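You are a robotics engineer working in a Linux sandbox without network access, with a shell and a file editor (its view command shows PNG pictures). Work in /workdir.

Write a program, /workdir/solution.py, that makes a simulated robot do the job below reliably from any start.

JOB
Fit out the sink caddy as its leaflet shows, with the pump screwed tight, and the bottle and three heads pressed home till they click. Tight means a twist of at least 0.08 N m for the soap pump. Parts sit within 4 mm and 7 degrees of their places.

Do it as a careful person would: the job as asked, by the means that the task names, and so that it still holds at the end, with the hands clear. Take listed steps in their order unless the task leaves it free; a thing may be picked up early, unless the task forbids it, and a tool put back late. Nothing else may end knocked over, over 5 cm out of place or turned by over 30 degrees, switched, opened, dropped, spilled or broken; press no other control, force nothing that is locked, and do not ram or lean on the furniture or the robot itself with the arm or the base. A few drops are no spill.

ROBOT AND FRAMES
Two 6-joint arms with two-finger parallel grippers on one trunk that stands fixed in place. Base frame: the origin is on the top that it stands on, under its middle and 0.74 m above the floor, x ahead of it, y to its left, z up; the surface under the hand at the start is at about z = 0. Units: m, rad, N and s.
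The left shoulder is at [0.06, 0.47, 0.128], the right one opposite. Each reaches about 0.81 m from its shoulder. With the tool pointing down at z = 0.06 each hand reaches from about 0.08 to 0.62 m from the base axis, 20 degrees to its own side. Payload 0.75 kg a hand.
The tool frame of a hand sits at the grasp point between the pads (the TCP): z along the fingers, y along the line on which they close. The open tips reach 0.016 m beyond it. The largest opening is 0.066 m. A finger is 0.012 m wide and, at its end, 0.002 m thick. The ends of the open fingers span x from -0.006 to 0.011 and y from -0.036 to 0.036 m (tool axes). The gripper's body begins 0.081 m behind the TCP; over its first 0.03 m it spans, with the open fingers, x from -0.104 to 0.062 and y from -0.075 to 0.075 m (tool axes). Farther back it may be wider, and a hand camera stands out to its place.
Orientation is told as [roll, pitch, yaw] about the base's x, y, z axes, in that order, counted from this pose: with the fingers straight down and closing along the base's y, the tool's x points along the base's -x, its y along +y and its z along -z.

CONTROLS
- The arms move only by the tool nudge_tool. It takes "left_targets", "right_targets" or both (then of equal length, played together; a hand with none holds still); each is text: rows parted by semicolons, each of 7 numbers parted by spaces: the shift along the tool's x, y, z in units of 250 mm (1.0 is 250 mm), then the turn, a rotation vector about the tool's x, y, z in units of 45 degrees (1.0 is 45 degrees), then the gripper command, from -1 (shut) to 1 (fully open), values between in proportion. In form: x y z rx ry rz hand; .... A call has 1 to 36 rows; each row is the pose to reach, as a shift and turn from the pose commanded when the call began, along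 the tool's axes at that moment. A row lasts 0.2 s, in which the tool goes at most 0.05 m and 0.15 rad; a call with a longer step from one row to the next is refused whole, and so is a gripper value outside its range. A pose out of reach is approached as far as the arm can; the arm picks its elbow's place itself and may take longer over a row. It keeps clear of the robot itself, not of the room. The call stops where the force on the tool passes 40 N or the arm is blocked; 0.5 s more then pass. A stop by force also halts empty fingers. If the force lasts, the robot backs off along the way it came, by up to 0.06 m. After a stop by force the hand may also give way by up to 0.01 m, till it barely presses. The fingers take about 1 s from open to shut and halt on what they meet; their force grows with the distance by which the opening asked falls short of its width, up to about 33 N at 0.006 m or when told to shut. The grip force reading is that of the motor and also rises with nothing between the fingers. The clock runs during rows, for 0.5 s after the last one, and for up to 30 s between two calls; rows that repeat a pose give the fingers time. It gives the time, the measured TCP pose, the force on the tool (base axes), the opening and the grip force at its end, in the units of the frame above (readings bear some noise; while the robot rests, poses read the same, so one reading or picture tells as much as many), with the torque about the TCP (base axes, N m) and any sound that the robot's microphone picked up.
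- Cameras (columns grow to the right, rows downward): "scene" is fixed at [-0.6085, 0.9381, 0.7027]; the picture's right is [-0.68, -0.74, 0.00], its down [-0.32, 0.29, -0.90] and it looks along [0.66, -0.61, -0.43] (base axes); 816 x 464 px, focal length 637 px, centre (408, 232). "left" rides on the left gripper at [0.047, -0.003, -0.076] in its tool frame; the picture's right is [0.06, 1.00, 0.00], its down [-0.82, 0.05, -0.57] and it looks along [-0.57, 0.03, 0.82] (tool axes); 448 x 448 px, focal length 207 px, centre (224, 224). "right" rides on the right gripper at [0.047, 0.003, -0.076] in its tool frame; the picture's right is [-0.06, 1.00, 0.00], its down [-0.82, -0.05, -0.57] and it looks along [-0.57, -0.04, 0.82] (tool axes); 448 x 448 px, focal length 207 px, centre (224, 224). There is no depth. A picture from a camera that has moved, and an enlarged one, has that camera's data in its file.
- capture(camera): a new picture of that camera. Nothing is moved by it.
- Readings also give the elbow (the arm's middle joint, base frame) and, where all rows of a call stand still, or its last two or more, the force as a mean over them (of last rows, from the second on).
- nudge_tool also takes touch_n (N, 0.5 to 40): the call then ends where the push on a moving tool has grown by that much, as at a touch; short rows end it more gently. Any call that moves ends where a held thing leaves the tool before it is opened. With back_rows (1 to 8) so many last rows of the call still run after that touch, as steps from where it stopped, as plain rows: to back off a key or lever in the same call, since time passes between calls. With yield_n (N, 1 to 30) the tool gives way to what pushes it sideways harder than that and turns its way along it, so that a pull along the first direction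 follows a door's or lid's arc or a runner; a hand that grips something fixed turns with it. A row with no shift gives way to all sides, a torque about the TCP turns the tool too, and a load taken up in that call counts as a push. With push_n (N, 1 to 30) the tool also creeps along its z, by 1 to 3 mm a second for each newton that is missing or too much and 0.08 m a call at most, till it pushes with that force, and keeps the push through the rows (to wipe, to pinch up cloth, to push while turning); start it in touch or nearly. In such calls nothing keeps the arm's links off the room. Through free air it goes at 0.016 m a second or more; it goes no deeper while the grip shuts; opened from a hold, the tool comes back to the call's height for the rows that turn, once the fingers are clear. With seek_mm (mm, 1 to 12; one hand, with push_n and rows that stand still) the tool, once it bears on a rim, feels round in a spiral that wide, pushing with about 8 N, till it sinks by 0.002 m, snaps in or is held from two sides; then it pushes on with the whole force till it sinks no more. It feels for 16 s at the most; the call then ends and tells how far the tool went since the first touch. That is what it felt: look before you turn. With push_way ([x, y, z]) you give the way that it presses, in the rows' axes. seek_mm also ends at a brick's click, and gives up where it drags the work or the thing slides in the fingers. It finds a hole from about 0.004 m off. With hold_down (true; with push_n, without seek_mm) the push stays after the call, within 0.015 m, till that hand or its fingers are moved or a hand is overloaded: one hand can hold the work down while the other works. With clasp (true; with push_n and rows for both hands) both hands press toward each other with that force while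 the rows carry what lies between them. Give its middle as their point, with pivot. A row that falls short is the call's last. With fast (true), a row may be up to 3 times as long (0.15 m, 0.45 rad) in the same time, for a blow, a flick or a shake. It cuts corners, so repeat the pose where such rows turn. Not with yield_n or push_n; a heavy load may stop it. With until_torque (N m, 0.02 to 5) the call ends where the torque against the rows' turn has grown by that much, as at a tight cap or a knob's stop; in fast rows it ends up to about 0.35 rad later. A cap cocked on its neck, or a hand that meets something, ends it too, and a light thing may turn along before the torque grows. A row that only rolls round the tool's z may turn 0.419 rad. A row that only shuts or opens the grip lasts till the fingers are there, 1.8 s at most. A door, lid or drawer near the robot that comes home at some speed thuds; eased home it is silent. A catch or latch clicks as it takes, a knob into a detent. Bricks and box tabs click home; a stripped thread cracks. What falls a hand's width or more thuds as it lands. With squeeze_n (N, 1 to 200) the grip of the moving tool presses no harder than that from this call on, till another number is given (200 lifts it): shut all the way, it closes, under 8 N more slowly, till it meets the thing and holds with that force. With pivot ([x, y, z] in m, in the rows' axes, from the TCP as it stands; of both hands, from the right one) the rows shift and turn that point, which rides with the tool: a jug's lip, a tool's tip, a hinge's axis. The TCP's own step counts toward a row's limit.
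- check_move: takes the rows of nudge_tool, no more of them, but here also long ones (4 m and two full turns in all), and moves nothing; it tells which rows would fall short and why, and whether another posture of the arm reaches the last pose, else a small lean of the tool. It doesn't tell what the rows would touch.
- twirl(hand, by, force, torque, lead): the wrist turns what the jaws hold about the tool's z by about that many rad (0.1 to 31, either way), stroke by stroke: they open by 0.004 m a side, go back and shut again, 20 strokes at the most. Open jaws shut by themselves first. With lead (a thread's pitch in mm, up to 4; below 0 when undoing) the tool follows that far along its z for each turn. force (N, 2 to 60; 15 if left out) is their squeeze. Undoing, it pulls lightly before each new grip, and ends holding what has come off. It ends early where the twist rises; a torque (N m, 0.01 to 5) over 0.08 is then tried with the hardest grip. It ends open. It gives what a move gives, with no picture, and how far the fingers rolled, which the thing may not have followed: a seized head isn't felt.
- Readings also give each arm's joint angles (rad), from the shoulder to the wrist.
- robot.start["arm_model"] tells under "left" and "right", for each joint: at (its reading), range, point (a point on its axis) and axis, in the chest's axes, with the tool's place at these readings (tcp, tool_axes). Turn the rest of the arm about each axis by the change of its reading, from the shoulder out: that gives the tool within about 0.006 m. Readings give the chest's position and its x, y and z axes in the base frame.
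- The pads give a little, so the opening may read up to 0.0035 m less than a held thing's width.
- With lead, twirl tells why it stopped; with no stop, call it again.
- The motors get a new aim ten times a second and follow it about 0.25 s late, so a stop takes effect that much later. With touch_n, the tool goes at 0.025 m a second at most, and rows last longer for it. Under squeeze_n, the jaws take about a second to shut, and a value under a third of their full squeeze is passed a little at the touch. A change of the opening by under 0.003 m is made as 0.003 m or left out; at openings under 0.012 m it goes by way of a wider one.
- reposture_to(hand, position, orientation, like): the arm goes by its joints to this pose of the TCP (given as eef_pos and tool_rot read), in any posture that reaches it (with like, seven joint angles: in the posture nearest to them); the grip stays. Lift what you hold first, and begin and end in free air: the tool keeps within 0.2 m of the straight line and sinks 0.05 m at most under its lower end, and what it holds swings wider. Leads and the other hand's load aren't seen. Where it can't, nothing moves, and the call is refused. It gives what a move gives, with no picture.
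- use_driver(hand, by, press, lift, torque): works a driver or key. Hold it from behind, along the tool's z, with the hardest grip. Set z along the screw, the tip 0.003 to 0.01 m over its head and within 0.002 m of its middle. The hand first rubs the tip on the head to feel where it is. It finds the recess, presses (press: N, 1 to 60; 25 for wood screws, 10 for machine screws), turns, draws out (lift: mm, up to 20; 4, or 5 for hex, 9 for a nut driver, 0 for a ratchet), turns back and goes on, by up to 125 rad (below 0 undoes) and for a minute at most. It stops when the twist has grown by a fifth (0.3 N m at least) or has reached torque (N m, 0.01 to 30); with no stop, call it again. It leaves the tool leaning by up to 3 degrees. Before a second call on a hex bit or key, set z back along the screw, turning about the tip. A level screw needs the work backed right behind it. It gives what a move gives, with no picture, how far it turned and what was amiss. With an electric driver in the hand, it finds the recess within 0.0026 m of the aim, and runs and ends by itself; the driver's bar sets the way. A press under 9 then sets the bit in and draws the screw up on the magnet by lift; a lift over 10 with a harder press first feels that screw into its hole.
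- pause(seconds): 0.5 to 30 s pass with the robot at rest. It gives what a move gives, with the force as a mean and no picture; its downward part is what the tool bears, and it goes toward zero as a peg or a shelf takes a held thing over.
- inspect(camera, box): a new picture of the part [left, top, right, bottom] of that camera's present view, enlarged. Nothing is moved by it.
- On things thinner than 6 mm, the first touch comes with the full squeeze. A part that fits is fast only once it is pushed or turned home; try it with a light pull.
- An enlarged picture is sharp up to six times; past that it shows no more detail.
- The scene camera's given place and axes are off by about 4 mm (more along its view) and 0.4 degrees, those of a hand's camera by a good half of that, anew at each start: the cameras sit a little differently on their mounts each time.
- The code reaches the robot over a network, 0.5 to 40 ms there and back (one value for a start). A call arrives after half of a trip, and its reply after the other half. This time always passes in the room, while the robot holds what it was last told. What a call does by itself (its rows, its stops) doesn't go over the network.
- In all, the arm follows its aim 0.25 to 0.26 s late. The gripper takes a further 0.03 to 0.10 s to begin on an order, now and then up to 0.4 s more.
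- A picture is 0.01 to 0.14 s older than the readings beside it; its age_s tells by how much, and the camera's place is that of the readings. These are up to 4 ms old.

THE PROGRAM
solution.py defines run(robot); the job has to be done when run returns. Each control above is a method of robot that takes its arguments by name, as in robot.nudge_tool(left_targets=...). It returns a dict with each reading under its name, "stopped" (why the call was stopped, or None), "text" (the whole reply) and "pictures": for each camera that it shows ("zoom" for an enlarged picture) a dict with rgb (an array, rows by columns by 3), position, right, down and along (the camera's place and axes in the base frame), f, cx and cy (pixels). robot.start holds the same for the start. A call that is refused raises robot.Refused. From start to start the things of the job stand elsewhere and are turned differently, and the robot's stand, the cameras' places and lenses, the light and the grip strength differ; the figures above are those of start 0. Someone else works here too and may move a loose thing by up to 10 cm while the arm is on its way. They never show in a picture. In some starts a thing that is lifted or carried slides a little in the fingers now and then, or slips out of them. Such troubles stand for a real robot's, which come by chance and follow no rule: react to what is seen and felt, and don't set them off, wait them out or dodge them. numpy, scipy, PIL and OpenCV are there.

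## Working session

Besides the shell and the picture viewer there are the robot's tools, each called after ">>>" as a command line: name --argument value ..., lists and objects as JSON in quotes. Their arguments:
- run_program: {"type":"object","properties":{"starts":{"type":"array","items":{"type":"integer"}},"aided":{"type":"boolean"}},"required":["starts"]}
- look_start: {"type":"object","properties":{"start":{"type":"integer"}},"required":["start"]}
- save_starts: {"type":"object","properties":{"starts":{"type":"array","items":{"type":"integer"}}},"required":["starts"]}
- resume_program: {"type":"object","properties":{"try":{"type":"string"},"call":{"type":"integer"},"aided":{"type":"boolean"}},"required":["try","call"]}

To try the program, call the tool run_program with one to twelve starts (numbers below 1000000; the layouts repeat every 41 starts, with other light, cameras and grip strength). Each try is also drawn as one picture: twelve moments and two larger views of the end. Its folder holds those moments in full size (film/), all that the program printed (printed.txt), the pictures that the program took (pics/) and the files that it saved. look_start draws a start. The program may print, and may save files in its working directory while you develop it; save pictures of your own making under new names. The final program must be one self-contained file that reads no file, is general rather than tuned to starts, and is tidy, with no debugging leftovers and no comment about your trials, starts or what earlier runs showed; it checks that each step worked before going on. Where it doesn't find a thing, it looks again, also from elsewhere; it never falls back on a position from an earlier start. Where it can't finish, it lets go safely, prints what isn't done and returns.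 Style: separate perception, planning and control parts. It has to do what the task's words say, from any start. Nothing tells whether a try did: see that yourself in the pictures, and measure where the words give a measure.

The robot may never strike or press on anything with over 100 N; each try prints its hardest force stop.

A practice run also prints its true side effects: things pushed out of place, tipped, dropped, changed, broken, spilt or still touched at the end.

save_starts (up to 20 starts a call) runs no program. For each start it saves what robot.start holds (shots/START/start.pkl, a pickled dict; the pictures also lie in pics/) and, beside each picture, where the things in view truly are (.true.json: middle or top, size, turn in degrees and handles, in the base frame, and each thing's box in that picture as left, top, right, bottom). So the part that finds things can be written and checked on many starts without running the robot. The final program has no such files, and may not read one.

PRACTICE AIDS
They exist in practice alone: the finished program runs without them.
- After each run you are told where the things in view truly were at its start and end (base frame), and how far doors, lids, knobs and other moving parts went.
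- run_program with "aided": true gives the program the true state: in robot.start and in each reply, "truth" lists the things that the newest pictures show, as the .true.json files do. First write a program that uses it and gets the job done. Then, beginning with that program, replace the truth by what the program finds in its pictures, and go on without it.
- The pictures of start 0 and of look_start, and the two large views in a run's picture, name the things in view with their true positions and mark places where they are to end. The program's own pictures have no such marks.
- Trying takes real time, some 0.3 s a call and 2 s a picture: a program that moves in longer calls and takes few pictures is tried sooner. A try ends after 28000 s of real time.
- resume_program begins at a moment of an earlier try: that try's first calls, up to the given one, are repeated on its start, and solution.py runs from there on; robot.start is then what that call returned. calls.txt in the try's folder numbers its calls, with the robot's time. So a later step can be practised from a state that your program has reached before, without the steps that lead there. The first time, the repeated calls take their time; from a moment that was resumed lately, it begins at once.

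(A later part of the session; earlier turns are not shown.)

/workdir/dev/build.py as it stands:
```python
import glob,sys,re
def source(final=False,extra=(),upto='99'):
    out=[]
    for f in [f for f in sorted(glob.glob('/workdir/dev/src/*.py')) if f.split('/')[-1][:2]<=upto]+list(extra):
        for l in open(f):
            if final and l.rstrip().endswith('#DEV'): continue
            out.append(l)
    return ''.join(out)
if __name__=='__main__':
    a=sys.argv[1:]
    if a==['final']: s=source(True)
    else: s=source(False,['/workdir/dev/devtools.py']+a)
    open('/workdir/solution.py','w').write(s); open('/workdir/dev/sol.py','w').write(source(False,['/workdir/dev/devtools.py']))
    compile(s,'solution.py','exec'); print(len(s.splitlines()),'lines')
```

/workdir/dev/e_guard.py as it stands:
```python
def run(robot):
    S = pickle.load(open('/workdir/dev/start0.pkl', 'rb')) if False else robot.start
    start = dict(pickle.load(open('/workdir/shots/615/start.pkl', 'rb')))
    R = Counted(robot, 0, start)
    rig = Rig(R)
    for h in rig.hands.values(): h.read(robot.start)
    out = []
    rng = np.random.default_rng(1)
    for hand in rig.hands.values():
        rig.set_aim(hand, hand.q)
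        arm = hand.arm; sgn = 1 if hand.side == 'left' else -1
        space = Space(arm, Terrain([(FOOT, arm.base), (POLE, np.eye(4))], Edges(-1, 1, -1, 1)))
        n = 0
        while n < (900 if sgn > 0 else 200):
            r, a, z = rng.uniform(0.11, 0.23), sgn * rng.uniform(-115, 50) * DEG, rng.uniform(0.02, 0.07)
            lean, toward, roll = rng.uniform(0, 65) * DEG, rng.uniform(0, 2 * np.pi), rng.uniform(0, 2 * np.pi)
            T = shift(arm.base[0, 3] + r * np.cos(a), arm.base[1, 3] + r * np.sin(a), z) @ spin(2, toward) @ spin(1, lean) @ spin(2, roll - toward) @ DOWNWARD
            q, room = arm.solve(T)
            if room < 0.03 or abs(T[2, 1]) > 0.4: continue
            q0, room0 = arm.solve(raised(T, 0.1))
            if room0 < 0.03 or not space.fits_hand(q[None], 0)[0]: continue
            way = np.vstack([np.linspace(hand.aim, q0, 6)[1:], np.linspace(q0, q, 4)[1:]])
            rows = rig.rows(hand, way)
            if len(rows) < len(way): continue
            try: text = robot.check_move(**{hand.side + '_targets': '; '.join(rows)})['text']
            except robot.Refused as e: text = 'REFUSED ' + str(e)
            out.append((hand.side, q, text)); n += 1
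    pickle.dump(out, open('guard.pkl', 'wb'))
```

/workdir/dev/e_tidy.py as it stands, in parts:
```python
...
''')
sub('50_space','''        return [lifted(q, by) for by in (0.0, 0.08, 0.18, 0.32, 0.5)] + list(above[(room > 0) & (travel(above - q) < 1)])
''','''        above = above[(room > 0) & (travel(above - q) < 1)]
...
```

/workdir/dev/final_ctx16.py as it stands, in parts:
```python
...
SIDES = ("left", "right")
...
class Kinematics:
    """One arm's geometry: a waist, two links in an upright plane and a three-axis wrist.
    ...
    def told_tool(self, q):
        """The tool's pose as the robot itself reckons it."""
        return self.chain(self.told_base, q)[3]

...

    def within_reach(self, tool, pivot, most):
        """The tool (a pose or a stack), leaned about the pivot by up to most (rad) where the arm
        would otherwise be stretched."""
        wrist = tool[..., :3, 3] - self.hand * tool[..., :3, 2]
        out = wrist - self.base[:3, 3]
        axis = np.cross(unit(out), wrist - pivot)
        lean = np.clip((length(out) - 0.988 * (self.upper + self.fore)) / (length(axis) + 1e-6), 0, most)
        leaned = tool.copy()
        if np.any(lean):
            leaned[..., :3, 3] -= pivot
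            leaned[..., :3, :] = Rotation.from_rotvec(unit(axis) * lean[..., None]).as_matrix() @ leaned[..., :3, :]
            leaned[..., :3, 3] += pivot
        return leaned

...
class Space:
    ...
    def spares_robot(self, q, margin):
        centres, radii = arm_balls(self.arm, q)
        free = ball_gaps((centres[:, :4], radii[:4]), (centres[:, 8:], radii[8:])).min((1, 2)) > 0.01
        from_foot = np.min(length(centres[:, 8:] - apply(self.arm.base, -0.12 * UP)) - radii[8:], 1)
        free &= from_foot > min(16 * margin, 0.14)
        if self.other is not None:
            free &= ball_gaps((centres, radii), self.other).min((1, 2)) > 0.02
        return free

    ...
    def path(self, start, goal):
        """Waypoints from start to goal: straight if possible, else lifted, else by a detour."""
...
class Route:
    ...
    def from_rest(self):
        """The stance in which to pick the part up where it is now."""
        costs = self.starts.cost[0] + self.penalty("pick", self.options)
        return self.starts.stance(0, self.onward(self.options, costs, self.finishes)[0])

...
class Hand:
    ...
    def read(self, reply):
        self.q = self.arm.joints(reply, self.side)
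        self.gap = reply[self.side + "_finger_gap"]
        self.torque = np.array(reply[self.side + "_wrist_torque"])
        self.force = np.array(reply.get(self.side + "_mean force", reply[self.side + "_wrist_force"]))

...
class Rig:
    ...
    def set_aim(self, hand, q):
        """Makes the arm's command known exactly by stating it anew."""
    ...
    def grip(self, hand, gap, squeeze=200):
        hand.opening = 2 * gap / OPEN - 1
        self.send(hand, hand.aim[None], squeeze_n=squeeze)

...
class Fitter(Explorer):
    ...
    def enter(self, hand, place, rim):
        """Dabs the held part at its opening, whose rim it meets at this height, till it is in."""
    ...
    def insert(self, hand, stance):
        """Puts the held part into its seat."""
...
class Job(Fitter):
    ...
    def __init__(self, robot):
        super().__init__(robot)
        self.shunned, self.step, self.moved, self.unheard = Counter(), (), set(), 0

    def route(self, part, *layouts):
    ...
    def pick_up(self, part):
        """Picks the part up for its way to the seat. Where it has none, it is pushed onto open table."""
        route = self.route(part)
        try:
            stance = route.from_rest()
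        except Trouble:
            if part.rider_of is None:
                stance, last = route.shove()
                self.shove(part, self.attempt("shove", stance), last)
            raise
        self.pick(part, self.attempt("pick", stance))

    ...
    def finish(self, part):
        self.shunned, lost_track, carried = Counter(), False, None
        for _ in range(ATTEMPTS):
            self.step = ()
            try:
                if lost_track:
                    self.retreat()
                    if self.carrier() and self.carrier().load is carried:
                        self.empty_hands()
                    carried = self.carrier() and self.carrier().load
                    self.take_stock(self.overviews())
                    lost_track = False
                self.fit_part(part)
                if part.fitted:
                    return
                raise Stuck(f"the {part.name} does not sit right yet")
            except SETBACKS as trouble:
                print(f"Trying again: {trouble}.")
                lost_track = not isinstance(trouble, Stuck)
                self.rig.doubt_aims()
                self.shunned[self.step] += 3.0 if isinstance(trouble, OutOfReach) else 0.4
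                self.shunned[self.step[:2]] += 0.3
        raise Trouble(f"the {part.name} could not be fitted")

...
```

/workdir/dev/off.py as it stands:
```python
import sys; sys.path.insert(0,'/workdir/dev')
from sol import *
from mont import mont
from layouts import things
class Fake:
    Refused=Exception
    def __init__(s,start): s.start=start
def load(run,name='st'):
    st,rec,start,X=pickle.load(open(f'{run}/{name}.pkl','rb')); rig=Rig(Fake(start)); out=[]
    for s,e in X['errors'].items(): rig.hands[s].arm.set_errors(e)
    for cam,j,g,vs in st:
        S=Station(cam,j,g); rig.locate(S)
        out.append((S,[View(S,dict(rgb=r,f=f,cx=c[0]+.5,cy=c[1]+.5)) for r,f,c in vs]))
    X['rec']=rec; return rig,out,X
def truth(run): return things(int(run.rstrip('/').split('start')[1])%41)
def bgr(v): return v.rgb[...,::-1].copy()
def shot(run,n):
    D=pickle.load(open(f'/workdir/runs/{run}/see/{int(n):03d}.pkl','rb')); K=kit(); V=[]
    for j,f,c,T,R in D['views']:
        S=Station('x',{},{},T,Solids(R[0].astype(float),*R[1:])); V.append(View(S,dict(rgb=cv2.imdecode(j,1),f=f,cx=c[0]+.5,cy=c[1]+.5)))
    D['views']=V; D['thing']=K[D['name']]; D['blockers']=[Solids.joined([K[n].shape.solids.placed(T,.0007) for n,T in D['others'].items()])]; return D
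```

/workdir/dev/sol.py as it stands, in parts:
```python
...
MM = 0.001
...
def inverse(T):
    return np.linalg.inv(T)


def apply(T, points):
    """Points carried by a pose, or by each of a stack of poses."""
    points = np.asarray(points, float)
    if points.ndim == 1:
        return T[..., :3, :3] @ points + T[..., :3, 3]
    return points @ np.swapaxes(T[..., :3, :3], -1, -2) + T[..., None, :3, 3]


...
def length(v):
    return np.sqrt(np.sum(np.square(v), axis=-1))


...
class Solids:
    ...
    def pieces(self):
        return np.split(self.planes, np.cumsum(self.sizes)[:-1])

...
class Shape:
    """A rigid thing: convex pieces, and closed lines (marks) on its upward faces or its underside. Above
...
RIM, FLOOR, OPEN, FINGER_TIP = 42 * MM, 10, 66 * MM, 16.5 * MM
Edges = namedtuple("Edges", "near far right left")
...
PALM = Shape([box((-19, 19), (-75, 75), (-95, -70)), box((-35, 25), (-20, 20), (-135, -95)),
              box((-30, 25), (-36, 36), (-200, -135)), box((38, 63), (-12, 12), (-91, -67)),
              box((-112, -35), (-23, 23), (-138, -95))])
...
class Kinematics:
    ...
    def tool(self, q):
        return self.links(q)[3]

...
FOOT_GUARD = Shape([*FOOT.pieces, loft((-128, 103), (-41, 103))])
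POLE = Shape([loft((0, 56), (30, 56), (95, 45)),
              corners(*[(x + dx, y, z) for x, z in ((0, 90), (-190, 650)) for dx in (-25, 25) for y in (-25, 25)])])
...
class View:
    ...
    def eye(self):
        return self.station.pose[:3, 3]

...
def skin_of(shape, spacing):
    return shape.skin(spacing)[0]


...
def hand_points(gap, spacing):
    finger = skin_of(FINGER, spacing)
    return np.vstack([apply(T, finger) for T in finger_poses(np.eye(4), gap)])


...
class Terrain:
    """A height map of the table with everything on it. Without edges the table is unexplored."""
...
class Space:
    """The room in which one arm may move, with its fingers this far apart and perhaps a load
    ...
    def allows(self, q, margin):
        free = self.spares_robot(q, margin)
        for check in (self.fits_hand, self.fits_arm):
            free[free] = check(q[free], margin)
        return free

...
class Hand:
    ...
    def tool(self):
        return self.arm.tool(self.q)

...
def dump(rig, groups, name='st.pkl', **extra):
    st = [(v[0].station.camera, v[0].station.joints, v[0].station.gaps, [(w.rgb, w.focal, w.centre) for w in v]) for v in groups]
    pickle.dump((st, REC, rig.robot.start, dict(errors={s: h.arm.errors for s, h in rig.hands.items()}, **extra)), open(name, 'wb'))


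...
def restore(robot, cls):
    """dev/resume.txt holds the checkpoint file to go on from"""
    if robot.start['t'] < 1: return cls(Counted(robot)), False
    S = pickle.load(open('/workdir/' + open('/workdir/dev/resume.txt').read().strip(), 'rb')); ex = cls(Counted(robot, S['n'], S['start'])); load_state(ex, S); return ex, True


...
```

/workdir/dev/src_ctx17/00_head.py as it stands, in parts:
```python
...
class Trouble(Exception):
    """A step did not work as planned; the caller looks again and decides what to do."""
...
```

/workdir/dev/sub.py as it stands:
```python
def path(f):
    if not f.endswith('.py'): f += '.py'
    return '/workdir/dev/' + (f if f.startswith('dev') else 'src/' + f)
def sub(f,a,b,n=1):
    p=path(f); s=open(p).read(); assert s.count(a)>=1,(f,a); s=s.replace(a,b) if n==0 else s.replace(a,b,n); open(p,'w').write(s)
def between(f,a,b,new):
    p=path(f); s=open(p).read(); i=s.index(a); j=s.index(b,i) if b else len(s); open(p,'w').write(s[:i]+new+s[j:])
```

```bash
cd /workdir && sed -i "/if False else robot.start/d" dev/e_guard.py && python3 dev/build.py dev/e_guard.py
```

```text
3434 lines
```

>>> resume_program --try "096_start615" --call 6

```text
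start 615: the program ran to its end; ended at 32 s after 1102 calls; force stops 0; side effects: none; picture: runs/098_start615/film.png
truly, at the start (base frame, m): sink caddy middle [0.373, 0.043, 0.021], turned -85.0 degrees; caddy divider middle [0.391, 0.422, 0.032], turned -98.0 degrees; caddy divider middle [0.385, 0.378, 0.032], turned -98.0 degrees; washing-up pad middle [0.208, 0.243, 0.013], turned -88.0 degrees; washing-up pad middle [0.08, 0.143, 0.013], turned -88.0 degrees; washing-up pad middle [0.239, 0.026, 0.013], turned 166.0 degrees; dish brush handle middle [0.36, -0.154, 0.054], turned -66.0 degrees; cup brush handle middle [0.287, -0.175, 0.064], turned -64.0 degrees; dish soap bottle middle [0.212, 0.497, 0.027], turned 81.0 degrees; soap pump middle [0.276, 0.289, 0.017], turned -80.0 degrees; pump head middle [0.106, 0.269, 0.011], turned 79.0 degrees; dish brush head middle [0.368, -0.226, 0.022], turned -173.0 degrees; cup brush head middle [0.237, -0.346, 0.02], turned -19.0 degrees; caddy leaflet middle [0.559, 0.087, 0.133], turned -88.0 degrees; packing block middle [0.385, 0.378, 0.034], turned -98.0 degrees
truly, at the end (base frame, m): sink caddy middle [0.373, 0.043, 0.021], turned -85.0 degrees; caddy divider middle [0.391, 0.422, 0.032], turned -98.0 degrees; caddy divider middle [0.385, 0.378, 0.032], turned -98.0 degrees; washing-up pad middle [0.208, 0.243, 0.013], turned -88.0 degrees; washing-up pad middle [0.08, 0.143, 0.013], turned -88.0 degrees; washing-up pad middle [0.239, 0.026, 0.013], turned 166.0 degrees; dish brush handle middle [0.36, -0.154, 0.054], turned -66.0 degrees; cup brush handle middle [0.287, -0.175, 0.064], turned -64.0 degrees; dish soap bottle middle [0.212, 0.497, 0.027], turned 81.0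 degrees; soap pump middle [0.276, 0.289, 0.017], turned -80.0 degrees; pump head middle [0.106, 0.269, 0.011], turned 79.0 degrees; dish brush head middle [0.368, -0.226, 0.022], turned -173.0 degrees; cup brush head middle [0.237, -0.346, 0.02], turned -19.0 degrees; packing block middle [0.385, 0.378, 0.034], turned -98.0 degrees
```

```bash
cd /workdir && cp dev/final_ctx16.py solution.py && cat > dev/g1.py <<'EOF'
import sys; sys.path.insert(0,'/workdir/dev')
from sol import *
import re, collections
D=pickle.load(open('/workdir/runs/098_start615/guard.pkl','rb'))
start=pickle.load(open('/workdir/shots/615/start.pkl','rb'))
arms={s:Kinematics(s,start) for s in SIDES}
C=collections.Counter(re.sub(r'[-\d.]+','#',t)[:200] for s,q,t in D)
for k,v in C.most_common(12): print(v,k)
print([t for s,q,t in D if 'short' in t][:4])
EOF
python3 dev/g1.py
```

```text
905 every row is in reach
61 left hand would fall short: row # (row #: the arm would meet the robot's body; short by # m and # rad; no clear posture reaches the last pose from here; it does with the tool turned by [#, #, #] rad a
59 left hand would fall short: row #, # (row #: the arm would meet the robot's body; short by # m and # rad; no clear posture reaches the last pose from here)
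24 left hand would fall short: row # (row #: the arm would meet the robot's body; short by # m and # rad; no clear posture reaches the last pose from here)
14 right hand would fall short: row #, # (row #: the arm would meet the robot's body; short by # m and # rad; no clear posture reaches the last pose from here)
10 left hand would fall short: row #, #, # (row #: the arm would meet the robot's body; short by # m and # rad; no clear posture reaches the last pose from here)
10 left hand would fall short: row #, # (row #: the arm would meet the robot's body; short by # m and # rad; no clear posture reaches the last pose from here; it does with the tool turned by [#, #, #] ra
6 right hand would fall short: row # (row #: the arm would meet the robot's body; short by # m and # rad; no clear posture reaches the last pose from here; it does with the tool turned by [#, #, #] rad 
4 right hand would fall short: row #, #, # (row #: the arm would meet the robot's body; short by # m and # rad; no clear posture reaches the last pose from here)
4 right hand would fall short: row # (row #: the arm would meet the robot's body; short by # m and # rad; no clear posture reaches the last pose from here)
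2 right hand would fall short: row #, # (row #: the arm would meet the robot's body; short by # m and # rad; no clear posture reaches the last pose from here; it does with the tool turned by [#, #, #] r
1 left hand would fall short: row # (row #: the arm would meet the robot's body; short by # m and # rad; another posture of the arm reaches the last pose)
["left hand would fall short: row 8 (row 8: the arm would meet the robot's body; short by 0.012 m and 0.0 rad; no clear posture reaches the last pose from here; it does with the tool turned by [-0.192, 0.14, 0.105] rad about the base axes)", "left hand would fall short: row 8 (row 8: the arm would meet the robot's body; short by 0.034 m and 0.0 rad; no clear posture reaches the last pose from here; it does with the tool turned by [-0.227, 0.14, 0.035] rad about the base axes)", "left hand would fall short: row 8 (row 8: the arm would meet the robot's body; short by 0.033 m and 0.017 rad; no clear posture reaches the last pose from here)", "left hand would fall short: row 8 (row 8: the arm would meet the robot's body; short by 0.013 m and 0.0 rad; no clear posture reaches the last pose from here; it does with the tool turned by [-0.209, 0.14, 0.052] rad about the base axes)"]
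```

```bash
cd /workdir && cat > dev/g2.py <<'EOF'
import sys; sys.path.insert(0,'/workdir/dev')
from sol import *
import re, collections
D=pickle.load(open('/workdir/runs/098_start615/guard.pkl','rb'))
start=pickle.load(open('/workdir/shots/615/start.pkl','rb'))
arms={s:Kinematics(s,start) for s in SIDES}
ok=np.array(['short' not in t for s,q,t in D])
# present model
pred=[]
P=[]
for side,arm in arms.items():
    sp=Space(arm,Terrain([(FOOT_GUARD,arm.base),(POLE,np.eye(4))],Edges(-1,1,-1,1)))
    Q=np.array([q for s,q,t in D if s==side]); pred+=list(sp.allows(Q,1.5*MM))
    for q in Q:
        T=inverse(arm.base)@arm.tool(q); m=[1,1 if side=='left' else -1,1]
        P.append((apply(T,hand_points(OPEN,4*MM))*m,apply(T,skin_of(PALM,6*MM))*m,T))
pred=np.array(pred)
print('ok&pred',(ok&pred).sum(),'ok&~pred',(ok&~pred).sum(),'bad&pred',(~ok&pred).sum(),'bad&~pred',(~ok&~pred).sum())
pickle.dump((ok,pred,P),open('/tmp/gp.pkl','wb'))
img=np.full((700,1400,3),255,np.uint8)
for k in (0,1):
  for o,p in zip(ok,P):
    if o:
        pts=p[k]; r=length(pts[:,:2]); z=pts[:,2]+0.128
        for u,v in zip((r*2500).astype(int)+700*k,(690-z*2500).astype(int)):
            if 0<=v<700 and u<700*(k+1): img[v,u]=(0,120,0)
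for k in (0,1):
  for r in range(0,280,20):
    cv2.line(img,(700*k+int(r*2.5),0),(700*k+int(r*2.5),700),(200,200,200)); cv2.putText(img,str(r),(700*k+int(r*2.5),698),0,0.4,(0,0,0)); cv2.line(img,(700*k,690-int(r*2.5)),(700*k+700,690-int(r*2.5)),(200,200,200)); cv2.putText(img,str(r),(700*k,690-int(r*2.5)),0,0.4,(0,0,0))
cv2.imwrite('/tmp/g.png',img)
# how near the finger / palm come in refused poses
for o,pr,p in zip(ok,pred,P):
    if not o and pr:
        f,pa,T=p; i=length(f[:,:2]).argmin(); j=length(pa[:,:2]).argmin()
        print('tcp r %.0f az %.0f z %.0f | finger r %.0f z %.0f | palm r %.0f z %.0f az %.0f'%(length(T[:2,3])*1e3,np.degrees(np.arctan2(f[i,1],f[i,0])),T[2,3]*1e3+128,length(f[i,:2])*1e3,f[i,2]*1e3+128,length(pa[j,:2])*1e3,pa[j,2]*1e3+128,np.degrees(np.arctan2(pa[j,1],pa[j,0]))))
EOF
python3 dev/g2.py | head -70
```

```text
ok&pred 870 ok&~pred 35 bad&pred 45 bad&~pred 150
tcp r 164 az 35 z 24 | finger r 106 z 81 | palm r 98 z 101 az 26
tcp r 167 az 36 z 33 | finger r 114 z 90 | palm r 107 z 114 az 27
tcp r 159 az -53 z 39 | finger r 109 z 68 | palm r 108 z 116 az -32
tcp r 170 az -23 z 47 | finger r 107 z 98 | palm r 94 z 119 az -17
tcp r 152 az -40 z 33 | finger r 113 z 102 | palm r 110 z 125 az -49
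tcp r 223 az 48 z 36 | finger r 134 z 64 | palm r 110 z 78 az 49
tcp r 156 az 2 z 65 | finger r 95 z 118 | palm r 85 z 137 az 13
tcp r 132 az 36 z 61 | finger r 118 z 64 | palm r 133 z 152 az 12
tcp r 162 az 22 z 61 | finger r 100 z 115 | palm r 91 z 126 az 34
tcp r 142 az -34 z 67 | finger r 94 z 133 | palm r 91 z 153 az 25
tcp r 186 az 24 z 33 | finger r 118 z 78 | palm r 105 z 122 az 20
tcp r 134 az -15 z 66 | finger r 111 z 129 | palm r 102 z 150 az 16
tcp r 161 az 31 z 56 | finger r 110 z 113 | palm r 98 z 137 az 30
tcp r 163 az 21 z 35 | finger r 112 z 80 | palm r 108 z 128 az 49
tcp r 146 az 9 z 56 | finger r 98 z 119 | palm r 99 z 144 az 3
tcp r 175 az 14 z 31 | finger r 112 z 90 | palm r 100 z 107 az 8
tcp r 140 az -71 z 63 | finger r 102 z 111 | palm r 99 z 145 az -41
tcp r 151 az 21 z 42 | finger r 106 z 111 | palm r 97 z 128 az 28
tcp r 115 az 35 z 33 | finger r 107 z 27 | palm r 83 z 119 az 10
tcp r 146 az 29 z 50 | finger r 115 z 51 | palm r 158 z 142 az 18
tcp r 124 az 49 z 38 | finger r 105 z 21 | palm r 91 z 122 az 46
tcp r 130 az -47 z 54 | finger r 100 z 120 | palm r 96 z 129 az -84
tcp r 215 az 19 z 48 | finger r 127 z 73 | palm r 103 z 86 az 15
tcp r 135 az -11 z 60 | finger r 107 z 51 | palm r 117 z 151 az -20
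tcp r 177 az 37 z 49 | finger r 113 z 106 | palm r 99 z 141 az 41
tcp r 146 az -33 z 58 | finger r 104 z 109 | palm r 113 z 127 az -21
tcp r 152 az -22 z 48 | finger r 104 z 105 | palm r 102 z 130 az -33
tcp r 157 az -33 z 49 | finger r 118 z 117 | palm r 110 z 142 az -30
tcp r 153 az -54 z 46 | finger r 108 z 112 | palm r 100 z 133 az -46
tcp r 159 az 13 z 27 | finger r 107 z 86 | palm r 101 z 113 az 22
tcp r 128 az -26 z 49 | finger r 109 z 41 | palm r 83 z 127 az -31
tcp r 131 az 34 z 69 | finger r 118 z 51 | palm r 114 z 160 az 24
tcp r 184 az -25 z 58 | finger r 107 z 101 | palm r 90 z 119 az -33
tcp r 155 az -44 z 65 | finger r 97 z 116 | palm r 96 z 132 az -32
tcp r 148 az 31 z 61 | finger r 107 z 128 | palm r 101 z 153 az 41
tcp r 161 az 49 z 30 | finger r 104 z 92 | palm r 98 z 111 az 56
tcp r 157 az 22 z 48 | finger r 118 z 82 | palm r 107 z 126 az -0
tcp r 158 az -32 z 45 | finger r 117 z 71 | palm r 111 z 127 az -24
tcp r 156 az 27 z 51 | finger r 103 z 109 | palm r 95 z 136 az 35
tcp r 118 az -36 z 63 | finger r 106 z 42 | palm r 109 z 153 az -40
tcp r 146 az -60 z 42 | finger r 107 z 110 | palm r 104 z 135 az -51
tcp r 135 az 38 z 44 | finger r 109 z 31 | palm r 120 z 134 az 34
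tcp r 146 az -47 z 37 | finger r 115 z 27 | palm r 140 z 126 az -46
tcp r 163 az -36 z 30 | finger r 110 z 72 | palm r 100 z 100 az -37
tcp r 151 az 0 z 58 | finger r 109 z 93 | palm r 116 z 143 az -19
```

View /tmp/g.png

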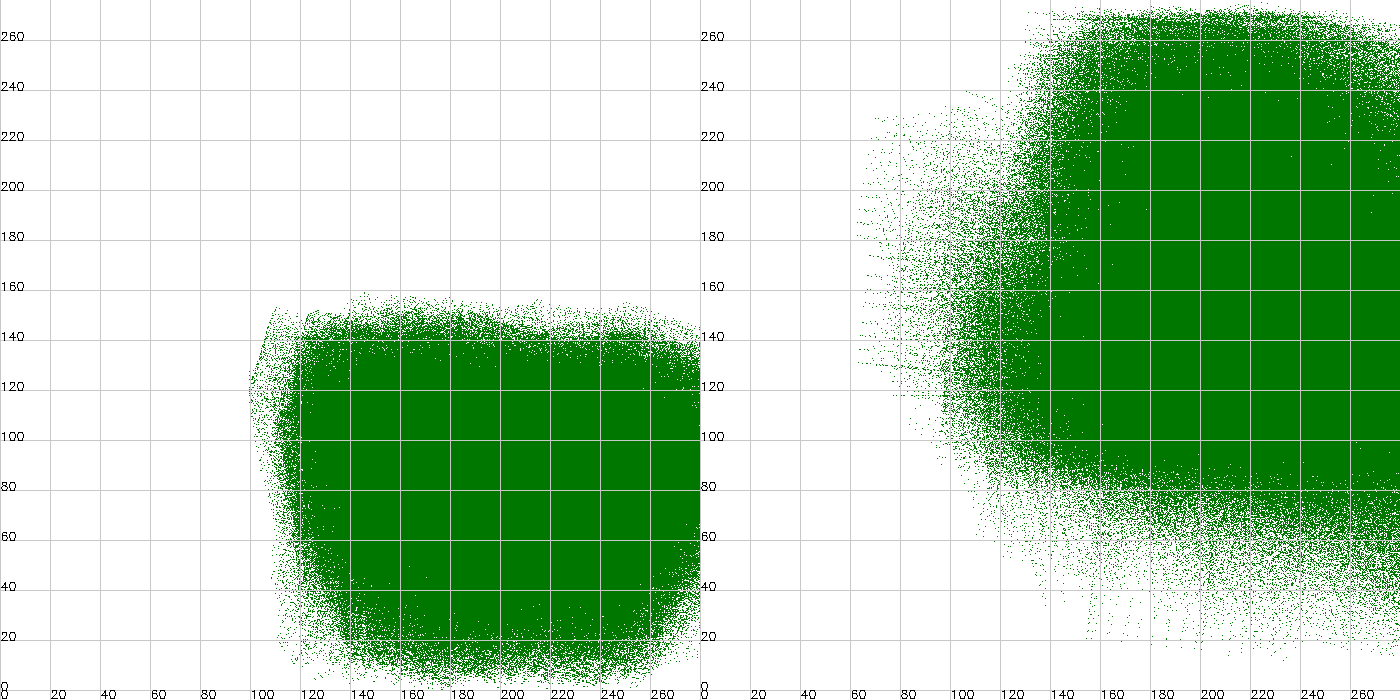

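```bash
cd /workdir && cat > dev/g3.py <<'EOF'
import sys; sys.path.insert(0,'/workdir/dev')
from sol import *
from scipy.optimize import minimize
ok,pred,P=pickle.load(open('/tmp/gp.pkl','rb'))
T=np.array([p[2] for p in P])
def best(s,name):
    th=np.sort(s); e=[((s>t)!=ok).sum() for t in th]; k=np.argmin(e)
    print(name,'thr %.1f err %d; highest refused %.1f lowest ok %.1f'%(th[k]*1e3,e[k],s[~ok].max()*1e3,s[ok].min()*1e3))
rail=skin_of(Shape(PALM.pieces[:1]),6*MM)
fing=hand_points(OPEN,4*MM)
for name,pts in (('finger',fing),('rail',rail),('both',np.vstack([fing,rail]))):
    X=apply(T,pts); r=length(X[...,:2]); best(r.min(1),name)
    for z0 in (-0.09,-0.064,-0.04,-0.02,0):
        d=np.hypot(r,np.maximum(X[...,2]-z0,0)); best(d.min(1),name+' capsule top %.0f'%(z0*1e3+128))
# free fit: hand balls vs capsule
def score(p):
    z0,cx=p[:2]; B=p[2:].reshape(-1,4); B=np.vstack([B,B*[1,-1,1,1]])
    X=apply(T,B[:,:3]*MM); d=np.hypot(length(X[...,:2]-[cx*MM,0]),np.maximum(X[...,2]-z0*MM,0))-B[:,3]*MM
    return d.min(1)
def loss(p,w):
    s=score(p)-0.1; y=np.where(ok,1,-1); return np.logaddexp(0,-y*s/w).sum()
p=np.array([-40,0, 0,33,5,12, 0,50,-50,25, 0,60,-82,25, -90,0,-118,15, 0,0,-150,40, 50,0,-80,15.])
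for w in (3*MM,1.5*MM,1*MM):
    p=minimize(loss,p,args=(w,),method='BFGS').x
print(p[:2],p[2:].reshape(-1,4)); best(score(p),'fit')
EOF
python3 dev/g3.py
```

```text
finger thr 109.2 err 37; highest refused 141.7 lowest ok 99.7
finger capsule top 38 thr 119.1 err 32; highest refused 155.7 lowest ok 108.8
finger capsule top 64 thr 110.8 err 34; highest refused 146.8 lowest ok 106.9
finger capsule top 88 thr 110.3 err 35; highest refused 142.4 lowest ok 102.8
finger capsule top 108 thr 109.2 err 37; highest refused 141.7 lowest ok 100.2
finger capsule top 128 thr 109.2 err 37; highest refused 141.7 lowest ok 99.7
rail thr 100.8 err 79; highest refused 164.0 lowest ok 84.1
rail capsule top 38 thr 124.0 err 115; highest refused 187.5 lowest ok 107.8
rail capsule top 64 thr 114.5 err 95; highest refused 176.9 lowest ok 98.4
rail capsule top 88 thr 107.4 err 84; highest refused 169.7 lowest ok 92.3
rail capsule top 108 thr 102.7 err 78; highest refused 165.9 lowest ok 86.1
rail capsule top 128 thr 100.7 err 80; highest refused 164.1 lowest ok 84.2
both thr 100.8 err 51; highest refused 119.3 lowest ok 84.1
both capsule top 38 thr 119.0 err 33; highest refused 146.0 lowest ok 107.8
both capsule top 64 thr 110.8 err 37; highest refused 132.7 lowest ok 98.4
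both capsule top 88 thr 105.3 err 46; highest refused 124.1 lowest ok 92.3
both capsule top 108 thr 102.7 err 47; highest refused 120.2 lowest ok 86.1
both capsule top 128 thr 101.0 err 51; highest refused 119.3 lowest ok 84.2
[-78.9    8.52] [[   9.02   29.71   20.95    7.15]
 [  -0.66   31.21  -39.     38.4 ]
 [   8.07   41.26  -95.84   44.29]
 [ -99.35   45.58 -202.26   23.95]
 [   0.      0.   -150.     40.  ]
 [  36.67   -1.06  -85.99   -0.03]]
fit thr 99.4 err 24; highest refused 107.8 lowest ok 93.3
```

```bash
cd /workdir && python3 - <<'EOF'
s=open('dev/e_guard.py').read()
s=s.replace("rig.set_aim(hand, hand.q)","rig.set_aim(hand, hand.q); gap = 0 if hand.side == 'left' else 0.035; rig.grip(hand, gap)")
s=s.replace("Edges(-1, 1, -1, 1)))","Edges(-1, 1, -1, 1)), gap=gap)").replace("(900 if sgn > 0 else 200)","700").replace("rng.uniform(0.11, 0.23)","rng.uniform(0.09, 0.2)").replace("default_rng(1)","default_rng(2)")
open('dev/e_guard2.py','w').write(s)
EOF
python3 dev/build.py dev/e_guard2.py
```

```text
3434 lines
```

>>> resume_program --try "096_start615" --call 6

```text
start 615: the program ran to its end; ended at 40 s after 1404 calls; force stops 0; side effects: none; picture: runs/099_start615/film.png
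truly, at the start (base frame, m): sink caddy middle [0.373, 0.043, 0.021], turned -85.0 degrees; caddy divider middle [0.391, 0.422, 0.032], turned -98.0 degrees; caddy divider middle [0.385, 0.378, 0.032], turned -98.0 degrees; washing-up pad middle [0.208, 0.243, 0.013], turned -88.0 degrees; washing-up pad middle [0.08, 0.143, 0.013], turned -88.0 degrees; washing-up pad middle [0.239, 0.026, 0.013], turned 166.0 degrees; dish brush handle middle [0.36, -0.154, 0.054], turned -66.0 degrees; cup brush handle middle [0.287, -0.175, 0.064], turned -64.0 degrees; dish soap bottle middle [0.212, 0.497, 0.027], turned 81.0 degrees; soap pump middle [0.276, 0.289, 0.017], turned -80.0 degrees; pump head middle [0.106, 0.269, 0.011], turned 79.0 degrees; dish brush head middle [0.368, -0.226, 0.022], turned -173.0 degrees; cup brush head middle [0.237, -0.346, 0.02], turned -19.0 degrees; caddy leaflet middle [0.559, 0.087, 0.133], turned -88.0 degrees; packing block middle [0.385, 0.378, 0.034], turned -98.0 degrees
truly, at the end (base frame, m): sink caddy middle [0.373, 0.043, 0.021], turned -85.0 degrees; caddy divider middle [0.391, 0.422, 0.032], turned -98.0 degrees; caddy divider middle [0.385, 0.378, 0.032], turned -98.0 degrees; washing-up pad middle [0.208, 0.243, 0.013], turned -88.0 degrees; washing-up pad middle [0.08, 0.143, 0.013], turned -88.0 degrees; washing-up pad middle [0.239, 0.026, 0.013], turned 166.0 degrees; dish brush handle middle [0.36, -0.154, 0.054], turned -66.0 degrees; cup brush handle middle [0.287, -0.175, 0.064], turned -64.0 degrees; dish soap bottle middle [0.212, 0.497, 0.027], turned 81.0 degrees; soap pump middle [0.276, 0.289, 0.017], turned -80.0 degrees; pump head middle [0.106, 0.269, 0.011], turned 79.0 degrees; dish brush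 head middle [0.368, -0.226, 0.022], turned -173.0 degrees; cup brush head middle [0.237, -0.346, 0.02], turned -19.0 degrees; packing block middle [0.385, 0.378, 0.034], turned -98.0 degrees
```

```bash
cd /workdir && cp dev/final_ctx16.py solution.py && cat > dev/g4.py <<'EOF'
import sys; sys.path.insert(0,'/workdir/dev')
from sol import *
from scipy.optimize import minimize
start=pickle.load(open('/workdir/shots/615/start.pkl','rb'))
arms={s:Kinematics(s,start) for s in SIDES}
T=[];G=[];ok=[];pred=[]
for run,gaps in (('098',dict(left=OPEN,right=OPEN)),('099',dict(left=0,right=0.035))):
    D=pickle.load(open('/workdir/runs/%s_start615/guard.pkl'%run,'rb'))
    for side,arm in arms.items():
        Q=np.array([q for s,q,t in D if s==side]); ok+=['short' not in t for s,q,t in D if s==side]
        T+=list(inverse(arm.base)@arm.tool(Q)); G+=[gaps[side]]*len(Q)
        pred+=list(Space(arm,Terrain([(FOOT_GUARD,arm.base),(POLE,np.eye(4))],Edges(-1,1,-1,1)),gap=gaps[side]).allows(Q,1.5*MM))
T,G,ok,pred=map(np.array,(T,G,ok,pred))
pickle.dump((T,G,ok,pred),open('/tmp/gp2.pkl','wb'))
def best(s,name):
    for g in np.unique(G):
        m=G==g; th=np.sort(s[m]); e=[((s[m]>t)!=ok[m]).sum() for t in th]; k=np.argmin(e)
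        print(name,'gap',g,'n',m.sum(),'refused',(~ok[m]).sum(),'old model missed',(~ok&pred)[m].sum(),'too strict',(ok&~pred)[m].sum(),'| thr %.1f err %d; highest refused %.1f lowest ok %.1f'%(th[k]*1e3,e[k],s[m&~ok].max()*1e3,s[m&ok].min()*1e3))
def score(p):
    z0,cx=p[:2]; B=p[2:].reshape(-1,5); B=np.vstack([B,B*[1,-1,1,1,-1]])
    L=B[None,:,:3]*MM+(G[:,None]/2*B[None,:,4])[...,None]*[0,1,0]
    X=np.einsum('nij,nkj->nki',T[:,:3,:3],L)+T[:,None,:3,3]
    d=np.hypot(length(X[...,:2]-[cx*MM,0]),np.maximum(X[...,2]-z0*MM,0))-B[:,3]*MM
    return d.min(1)
def loss(p,w):
    s=score(p)-0.1; y=np.where(ok,1,-1); return np.logaddexp(0,-y*s/w).sum()
p=np.array([-79,8, 5,0,10,10,1, 0,0,-39,38,1, 8,41,-96,44,0, -90,0,-118,10,0.])
best(score(p),'init')
for w in (3*MM,1.5*MM,1*MM):
    p=minimize(loss,p,args=(w,),method='BFGS').x
print(p[:2],p[2:].reshape(-1,5)); best(score(p),'fit')
EOF
python3 dev/g4.py
```

```text
init gap 0.0 n 700 refused 120 old model missed 20 too strict 53 | thr 99.2 err 32; highest refused 110.9 lowest ok 73.9
init gap 0.035 n 700 refused 166 old model missed 26 too strict 59 | thr 100.3 err 33; highest refused 109.5 lowest ok 81.7
init gap 0.066 n 1100 refused 195 old model missed 45 too strict 35 | thr 100.4 err 27; highest refused 108.0 lowest ok 92.5
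[-86.29   4.55] [[   3.28    6.23   13.95   15.74    0.67]
 [   2.58   -4.06  -41.75   41.13    1.23]
 [   1.     90.92 -103.63   15.91   -0.22]
 [ -68.65   33.92 -107.81   29.06   -0.41]]
fit gap 0.0 n 700 refused 120 old model missed 20 too strict 53 | thr 99.2 err 16; highest refused 106.4 lowest ok 85.9
fit gap 0.035 n 700 refused 166 old model missed 26 too strict 59 | thr 97.9 err 21; highest refused 108.0 lowest ok 83.4
fit gap 0.066 n 1100 refused 195 old model missed 45 too strict 35 | thr 98.7 err 29; highest refused 110.8 lowest ok 91.9
```

```bash
cd /workdir && cat dev/plan.py | head -80; cat dev/planall.sh; grep -n "class OutOfReach" -B8 -A6 dev/src/00_head.py; nproc; cat dev/drops.py | head -60
```

```text
import sys; sys.path.insert(0,'dev')
from layouts import *
def draw(s,sc=500):
    W,H=int(1.3*sc),int(0.9*sc)
    im=np.full((H,W,3),255,np.uint8)
    P=lambda x,y:(int((0.65-y)*sc),int((0.8-x)*sc))
    for y in(0.47,-0.47): cv2.circle(im,P(0.06,y),int(0.06*sc),(0,0,0),2)
    cv2.circle(im,P(0,0),3,(0,0,0),-1)
    col={'sink caddy':(90,90,90),'caddy divider':(0,0,0),'washing-up pad':(0,200,200),'dish brush handle':(200,200,0),'cup brush handle':(200,0,200),'dish soap bottle':(0,120,255),'soap pump':(0,0,0),'pump head':(0,0,200),'dish brush head':(255,0,0),'cup brush head':(255,0,255),'caddy leaflet':(0,150,0),'packing block':(50,100,150)}
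    for t in things(s):
        c=np.array(t['centre'][:2]);a=np.radians(t['yaw']);sx,sy,sz=t['size']
        if t['tilt']==90: sx=sz
        u=np.array([np.cos(a),np.sin(a)]);v=np.array([-u[1],u[0]])
        pts=np.array([P(*(c+i*u*sx/2+j*v*sy/2)) for i,j in[(1,1),(1,-1),(-1,-1),(-1,1)]])
        cv2.polylines(im,[pts],True,col[t['name']],2); cv2.line(im,P(*c),P(*(c+u*sx/2)),col[t['name']],1)
    d=pickle.load(open(f'shots/{s}/start.pkl','rb'))
    for h in('left','right'): cv2.drawMarker(im,P(*d[h+'_eef_pos'][:2]),(0,0,255),cv2.MARKER_CROSS,10)
    cv2.putText(im,str(s),(5,25),0,0.9,(0,0,0),2); cv2.rectangle(im,(0,0),(W-1,H-1),(0,0,0))
    return im
if __name__=='__main__':
    for k in range(2):
        ims=[draw(s,330) for s in range(21*k,21*k+21)]
        ims+= [ims[0]*0+255]*(24-len(ims))
        cv2.imwrite(f'dev/plan{k}.png',np.vstack([np.hstack(ims[i*4:i*4+4]) for i in range(6)]))
cd /workdir
(FLIP=0 python3 dev/t20.py $(seq 0 40) > /tmp/a.txt 2>&1 & FLIP=1 python3 dev/t20.py $(seq 0 40) > /tmp/b.txt 2>&1; wait)
for f in a b; do echo $f; grep -i "error" /tmp/$f.txt; grep FAIL /tmp/$f.txt | awk -F'|' '{split($1,a," "); printf "%s:",a[1]; for(i=1;i<=NF;i++) if($i~/FAIL/) printf " [%d]%s",i,$i; print ""}'; done
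25-class Trouble(Exception):
26-    """A step did not work as planned; the caller looks again and decides what to do."""
27-
28-
29-class Stuck(Trouble):
30-    """A step did not work, although everything is where it was thought to be."""
31-
32-
33:class OutOfReach(Stuck):
34-    """The robot will not go to a pose."""
35-
36-
37-# A computation that runs into a dead end (nothing to choose from, a singular fit) counts as trouble, too.
38-SETBACKS = (Trouble, ArithmeticError, LookupError, ValueError, TypeError, cv2.error)
39-
2
import sys,glob,pickle,re,numpy as np
N={'first divider':'caddy divider','second divider':'caddy divider','bottle':'dish soap bottle','pump':'soap pump','pump head':'pump head','dish handle':'dish brush handle','cup handle':'cup brush handle','dish head':'dish brush head','cup head':'cup brush head'}
for run in sorted(glob.glob('/workdir/runs/%03d_start*'%int(sys.argv[1]))):
    L=open(run+'/log.txt').read(); TT=pickle.load(open(run+'/truths.pkl','rb')); print(run.split('/')[-1])
    for m in re.finditer(r'DROP ([a-z ]+) \[(.*)\]\n(?:.*\n)*?TROUBLE (\d+)',L):
        name,p,n=m[1],np.array(m[2].split(),float)/1e3,int(m[3]); rest=L[m.end():]
        e=re.search(r'CHECKPOINT (?!%s|picked|released)'%name,rest); seg=rest[:e.start()] if e else rest
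        c=re.search(r'CHECKPOINT %s (\d+)'%name,seg); n2=int(c[1]) if c else n+50
        C=[t for k,T in TT if n+12<k<=n2 for t in T if t['name']==N.get(name,'washing-up pad')][::-1]
        t=min(C,key=lambda t:round(np.linalg.norm(np.array(t['centre'][:2])-p[:2]),2) if N.get(name) in(None,'caddy divider') else 0,default=None)
        print('  %-14s cp %4d from %s ->'%(name,n2,(p*1e3).round().astype(int)),t and (t['centre'],t['tilt']),'FAILED' if 'FAILED' in seg else 'ok',seg.count('TROUBLE'))
```

```bash
cd /workdir && cat dev/t20.py; cat dev/layouts.py; ls /tmp/a.txt /tmp/b.txt; sed -n 1,30p dev/e_tidy.py
```

```text
from off import *
import sol
sol.LOG=lambda *a:None
def setup(s,flip=None):
    start=pickle.load(open(f'/workdir/shots/{s}/start.pkl','rb')); job=Job(Counted(Fake(start))); W=job.world; P=true_poses(things(s)); rng=np.random.default_rng(s)
    W.edges=Edges(-0.07,float(os.environ.get("FAR",0.68)),-0.66,0.7)
    for n,T in P.items():
        if n in('pump','bottle','cup head') and (rng.random()<.5 if flip is None else flip): c=apply(T,W.things[n].shape.centre); T=shift(*c)@spin(2,np.pi)@shift(*-c)@T
        W.things[n].pose=T
        if 'divider' in n: W.things[n].rider_of=W.block
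    for h in job.hands: h.q=PARKED
    return job
lean=lambda st:'%s%d'%(st.side[0],np.degrees(np.arccos(min(1,-st.tool[2,2]))))+("'" if st.upward else '')+('!' if st.cost>1.3 else '')
def sim(s,flip=None,until=None):
    job=setup(s,flip); W=job.world; out=[]; t0=time.time()
    if W.caddy.pose is None: return print(s,'no caddy')
    for p in W.loose():
        o=job.in_the_way(p)
        if o:
            later=job.route(o,W.layout(o),W.planned(o)); now=job.route(o,W.layout(o))
            try: i,st=later.aside(now.options,now.starts.cost[0]); o.pose=st.place; print(s,'ASIDE',o.name,'for',p.name,lean(now.starts.stance(0,i)),lean(st))
            except Trouble: print(s,'ASIDE FAIL',o.name)
    for p in W.parts:
        if p.name==until: return job
        seat=W.seat_of(p); txt=''
        if p.pose is None: p.pose=seat; out.append('?'); continue
        try:
            held=None
            for k in range(8):
                if held is None: st=job.route(p).from_rest(); txt+=lean(st); held=(st.side,st.hold); p.pose=p.rider_of=None
                what,st=job.route(p).from_hand(*held)
                if what=='seat':
                    K=job.rig.hands[st.side].arm; b=K.solve(st.tool)[0][2]-K.crook; txt+='>'+lean(st)+('(%.2f)'%b if b<0.62 else ''); break
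                if what=='table': txt+='>'+lean(st)+'_'; p.pose=st.place; held=None
                else: txt+='>'+lean(st[0])+'='+lean(st[1]); held=(st[1].side,st[1].hold)
            p.pose=seat; p.rider_of=p.parent
            if p.name=='pump': txt+=' T'; txt+=lean(job.route(p).for_turning())
        except Trouble as e: txt+='FAIL'
        p.pose=seat; p.rider_of=p.parent; out.append(txt)
    print(s,'%.0fs'%(time.time()-t0),' | '.join(out),flush=True)
if __name__=='__main__':
    fl={'0':False,'1':True}.get(os.environ.get('FLIP'))
    for s in map(int,sys.argv[1:]): sim(s,fl)
import json,glob,pickle,numpy as np,cv2,os
def things(s):
    out=[]
    for c in ['scene','left','right']:
        for t in json.load(open(f'/workdir/shots/{s}/pics/000_{c}.true.json'))['things']:
            if not any(o['name']==t['name'] and np.allclose(o['centre'],t['centre']) for o in out): out.append(t)
    return out
if __name__=='__main__':
    S=sorted(int(x) for x in os.listdir('shots'))
    for s in [0,1,2,3,41,42,82]:
        print('---',s)
        for t in things(s): print('  ',t['name'],t['centre'],t['size'],t['yaw'],t['tilt'],t['foot_top_z'])
    from collections import defaultdict
    D=defaultdict(list)
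    for s in S:
        for t in things(s): D[t['name']].append((s,t))
    for n,L in D.items():
        c=np.array([t['centre'] for s,t in L])
        print(n,len(L),c.min(0),c.max(0),set((tuple(t['size']),t['tilt'],tuple(t['foot_top_z'])) for s,t in L))
/tmp/a.txt
/tmp/b.txt
import sys,re; sys.path.insert(0,'dev')
from sub import *
sub('30_vision','''    loose = loose or {}
''','''    loose = loose or {}
    for g in guesses: g.views = views  #DEV
''')
s=open(path('85_skills')).read()
s=s.replace('def check(self, guess, name, views):','def check(self, guess, name):').replace('SHOW(name, guess, views, self)','SHOW(name, guess, guess.views, self)')
s,n=re.subn(r'(self\.check\(.*), views(\[1::2\])?\)\n',r'\1)\n',s); print(n)
s=s.replace('''            miss = self.rig.ease(hand, self.tool_for(hand, raised(stance.place, height)), rounds)
        LOG("   set down miss", miss * 1e3, hand.force)  #DEV
''','''            self.rig.ease(hand, self.tool_for(hand, raised(stance.place, height)), rounds)
        LOG("   set down", hand.force)  #DEV
''')
open(path('85_skills'),'w').write(s)
sub('80_explore','''        except Trouble as trouble:
            LOG("   not reached:", trouble)  #DEV
''','''        except Trouble:
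            LOG("   not reached:", sys.exc_info()[1])  #DEV
''')
sub('20_kinematics','HOVER = 80 * MM\n','''# ======================================================================================
# The arms' kinematics
# ======================================================================================

HOVER = 80 * MM
''')
between('15_parts','    "bottle": Kind(BOTTLE','    "dish handle": handle_kind','''    "bottle": Kind(BOTTLE, 4, (STANDING, lying(26.8)),
                   holds(61, 3, 54, LEANS) + holds(41, 8, 54, (90,), cost=0.2)
                   + holds(22, 3, 54, (90, 110, 126), cost=0.3),
                   stable=2, pushes=pushes(81.8, 34) + pushes(81.8, 46, (45,))),
```

```bash
cd /workdir && (bash dev/planall.sh >/tmp/plan_old.out 2>&1; cp /tmp/a.txt /tmp/a_old.txt; cp /tmp/b.txt /tmp/b_old.txt); cat /tmp/plan_old.out; head -3 /tmp/a_old.txt
```

```text
Still running in the background as job /tmp/bash_jobs.1000/9eb72d8c718d (pid 25701).
```

```bash
cd /workdir && cat > /tmp/ed.py <<'EOF'
import sys; sys.path.insert(0,'/workdir/dev')
from sub import *
sub('20_kinematics','''    def within_reach(self, tool, pivot, most):''','''    def guard_room(self, q, gap):
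        """About how far the hand stays from the zone round the arm's foot that the robot won't enter."""
        balls = np.array([(x * MM, side * y, z * MM, radius * MM) for side in (1, -1) for x, y, z, radius in (
            (5, gap / 2, 10, 10), (0, gap / 2, -39, 38), (8, 41 * MM, -96, 44), (-90, 0, -118, 10))])
        offsets = apply(self.told_tool(q), balls[:, :3]) - self.shoulder - [8 * MM, 0, -79 * MM]
        offsets[..., 2] = np.maximum(offsets[..., 2], 0)
        return np.min(length(offsets) - balls[:, 3], -1) - 0.1

    def within_reach(self, tool, pivot, most):''')
sub('50_space','''        free &= from_foot > min(16 * margin, 0.14)
''','''        free &= from_foot > min(16 * margin, 0.14)
        free &= self.arm.guard_room(q, self.gap) > 3 * min(margin, 8 * MM) - 12 * MM
''')
sub('90_job','''        self.shunned, self.step, self.moved, self.unheard = Counter(), (), set(), 0
''','''        self.shunned, self.step, self.moved = Counter(), (), set()
        self.unheard = self.refusals = 0
''')
sub('90_job','''        """Picks the part up for its way to the seat. Where it has none, it is pushed onto open table."""
        route = self.route(part)
        try:
            stance = route.from_rest()
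''','''        """Picks the part up for its way to the seat. Where it has none, or the arm has twice refused
        to go to it, it is pushed onto open table."""
        route = self.route(part)
        try:
            if self.refusals == 2 and part.rider_of is None:
                self.refusals = 0
                raise Trouble(f"the {part.name} lies too close to the robot")
            stance = route.from_rest()
''')
sub('90_job','''self.refusals == 2 and''','''self.refusals >= 2 and''')
sub('90_job','''        self.shunned, lost_track, carried = Counter(), False, None
''','''        self.shunned, self.refusals, lost_track, carried = Counter(), 0, False, None
''')
sub('90_job','''                self.shunned[self.step] += 3.0 if''','''                self.refusals += isinstance(trouble, OutOfReach)
                self.shunned[self.step] += 3.0 if''')
EOF
python3 /tmp/ed.py; grep -n "def apply" -A4 dev/src/00_head.py; cat dev/off.py | head -20
```

```text
73:def apply(T, points):
74-    """Points carried by a pose, or by each of a stack of poses."""
75-    points = np.asarray(points, float)
76-    if points.ndim == 1:
77-        return T[..., :3, :3] @ points + T[..., :3, 3]
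import sys; sys.path.insert(0,'/workdir/dev')
from sol import *
from mont import mont
from layouts import things
class Fake:
    Refused=Exception
    def __init__(s,start): s.start=start
def load(run,name='st'):
    st,rec,start,X=pickle.load(open(f'{run}/{name}.pkl','rb')); rig=Rig(Fake(start)); out=[]
    for s,e in X['errors'].items(): rig.hands[s].arm.set_errors(e)
    for cam,j,g,vs in st:
        S=Station(cam,j,g); rig.locate(S)
        out.append((S,[View(S,dict(rgb=r,f=f,cx=c[0]+.5,cy=c[1]+.5)) for r,f,c in vs]))
    X['rec']=rec; return rig,out,X
def truth(run): return things(int(run.rstrip('/').split('start')[1])%41)
def bgr(v): return v.rgb[...,::-1].copy()
def shot(run,n):
    D=pickle.load(open(f'/workdir/runs/{run}/see/{int(n):03d}.pkl','rb')); K=kit(); V=[]
    for j,f,c,T,R in D['views']:
        S=Station('x',{},{},T,Solids(R[0].astype(float),*R[1:])); V.append(View(S,dict(rgb=cv2.imdecode(j,1),f=f,cx=c[0]+.5,cy=c[1]+.5)))
```

```bash
cd /workdir; wc -l /tmp/a.txt /tmp/b.txt; head -3 /tmp/a.txt; top -bn1 | head -12
```

```text
   39 /tmp/a.txt
   39 /tmp/b.txt
   78 total
0 25s l0>l0 | l0>l0 | l36'>l53 | l48>l41 Tl0 | l0>l0 | r14>r14 | r0>r0 | r14>r14 | r36>r53 | l36>l53_l0>l0 | l20>l70_l7>l7 | l36>l53_l7>l7
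1 43s l29>l29 | l42>l42!(0.47) | l47'>l42 | l20>l70! Tl0 | r0>r0(0.50) | r0>r0 | r0>r0 | r0>r0 | r20>r70 | l36>l53_l14>l14 | r0>r0_r48>r41_r0>r0 | r36>r53_r7>r7
2 34s l0>l0 | l0>l0 | r48>r41 | l14!>l0_l48>l41 Tr0 | r0>r0(0.61) | r30>r30 | r41>r41 | r30>r30 | r20>r70! | l36>l53_l7>l7 | l36>l53_l0>l0 | l36>l53_l7>l7
top - 04:57:22 up 1 day,  3:07,  0 users,  load average: 2.03, 2.03, 1.70
Tasks: 87 total, 3 running, 84 sleep, 0 d-sleep, 0 stopped, 0 zombie
%Cpu(s): 97.7 us,  2.3 sy,  0.0 ni,  0.0 id,  0.0 wa,  0.0 hi,  0.0 si,  0.0 st 
MiB Mem :   3984.7 total,   2862.6 free,    561.9 used,    856.0 buff/cache     
MiB Swap:      0.0 total,      0.0 free,      0.0 used.   3422.8 avail Mem 

  PID USER      PR  NI    VIRT    RES    SHR S  %CPU  %MEM     TIME+ COMMAND
25709 agent     20   0  536092 142008  56192 R  99.2   3.5  19:45.82 python3.13
25706 agent     20   0  522244 127416  56064 R  94.3   3.1  19:48.83 python3.13
    1 root      10 -10   69672  16724   9928 S   0.0   0.4  12:23.34 process_a+
    2 root      20   0       0      0      0 S   0.0   0.0   0:00.02 kthreadd
    3 root      20   0       0      0      0 S   0.0   0.0   0:00.00 pool_work+
```

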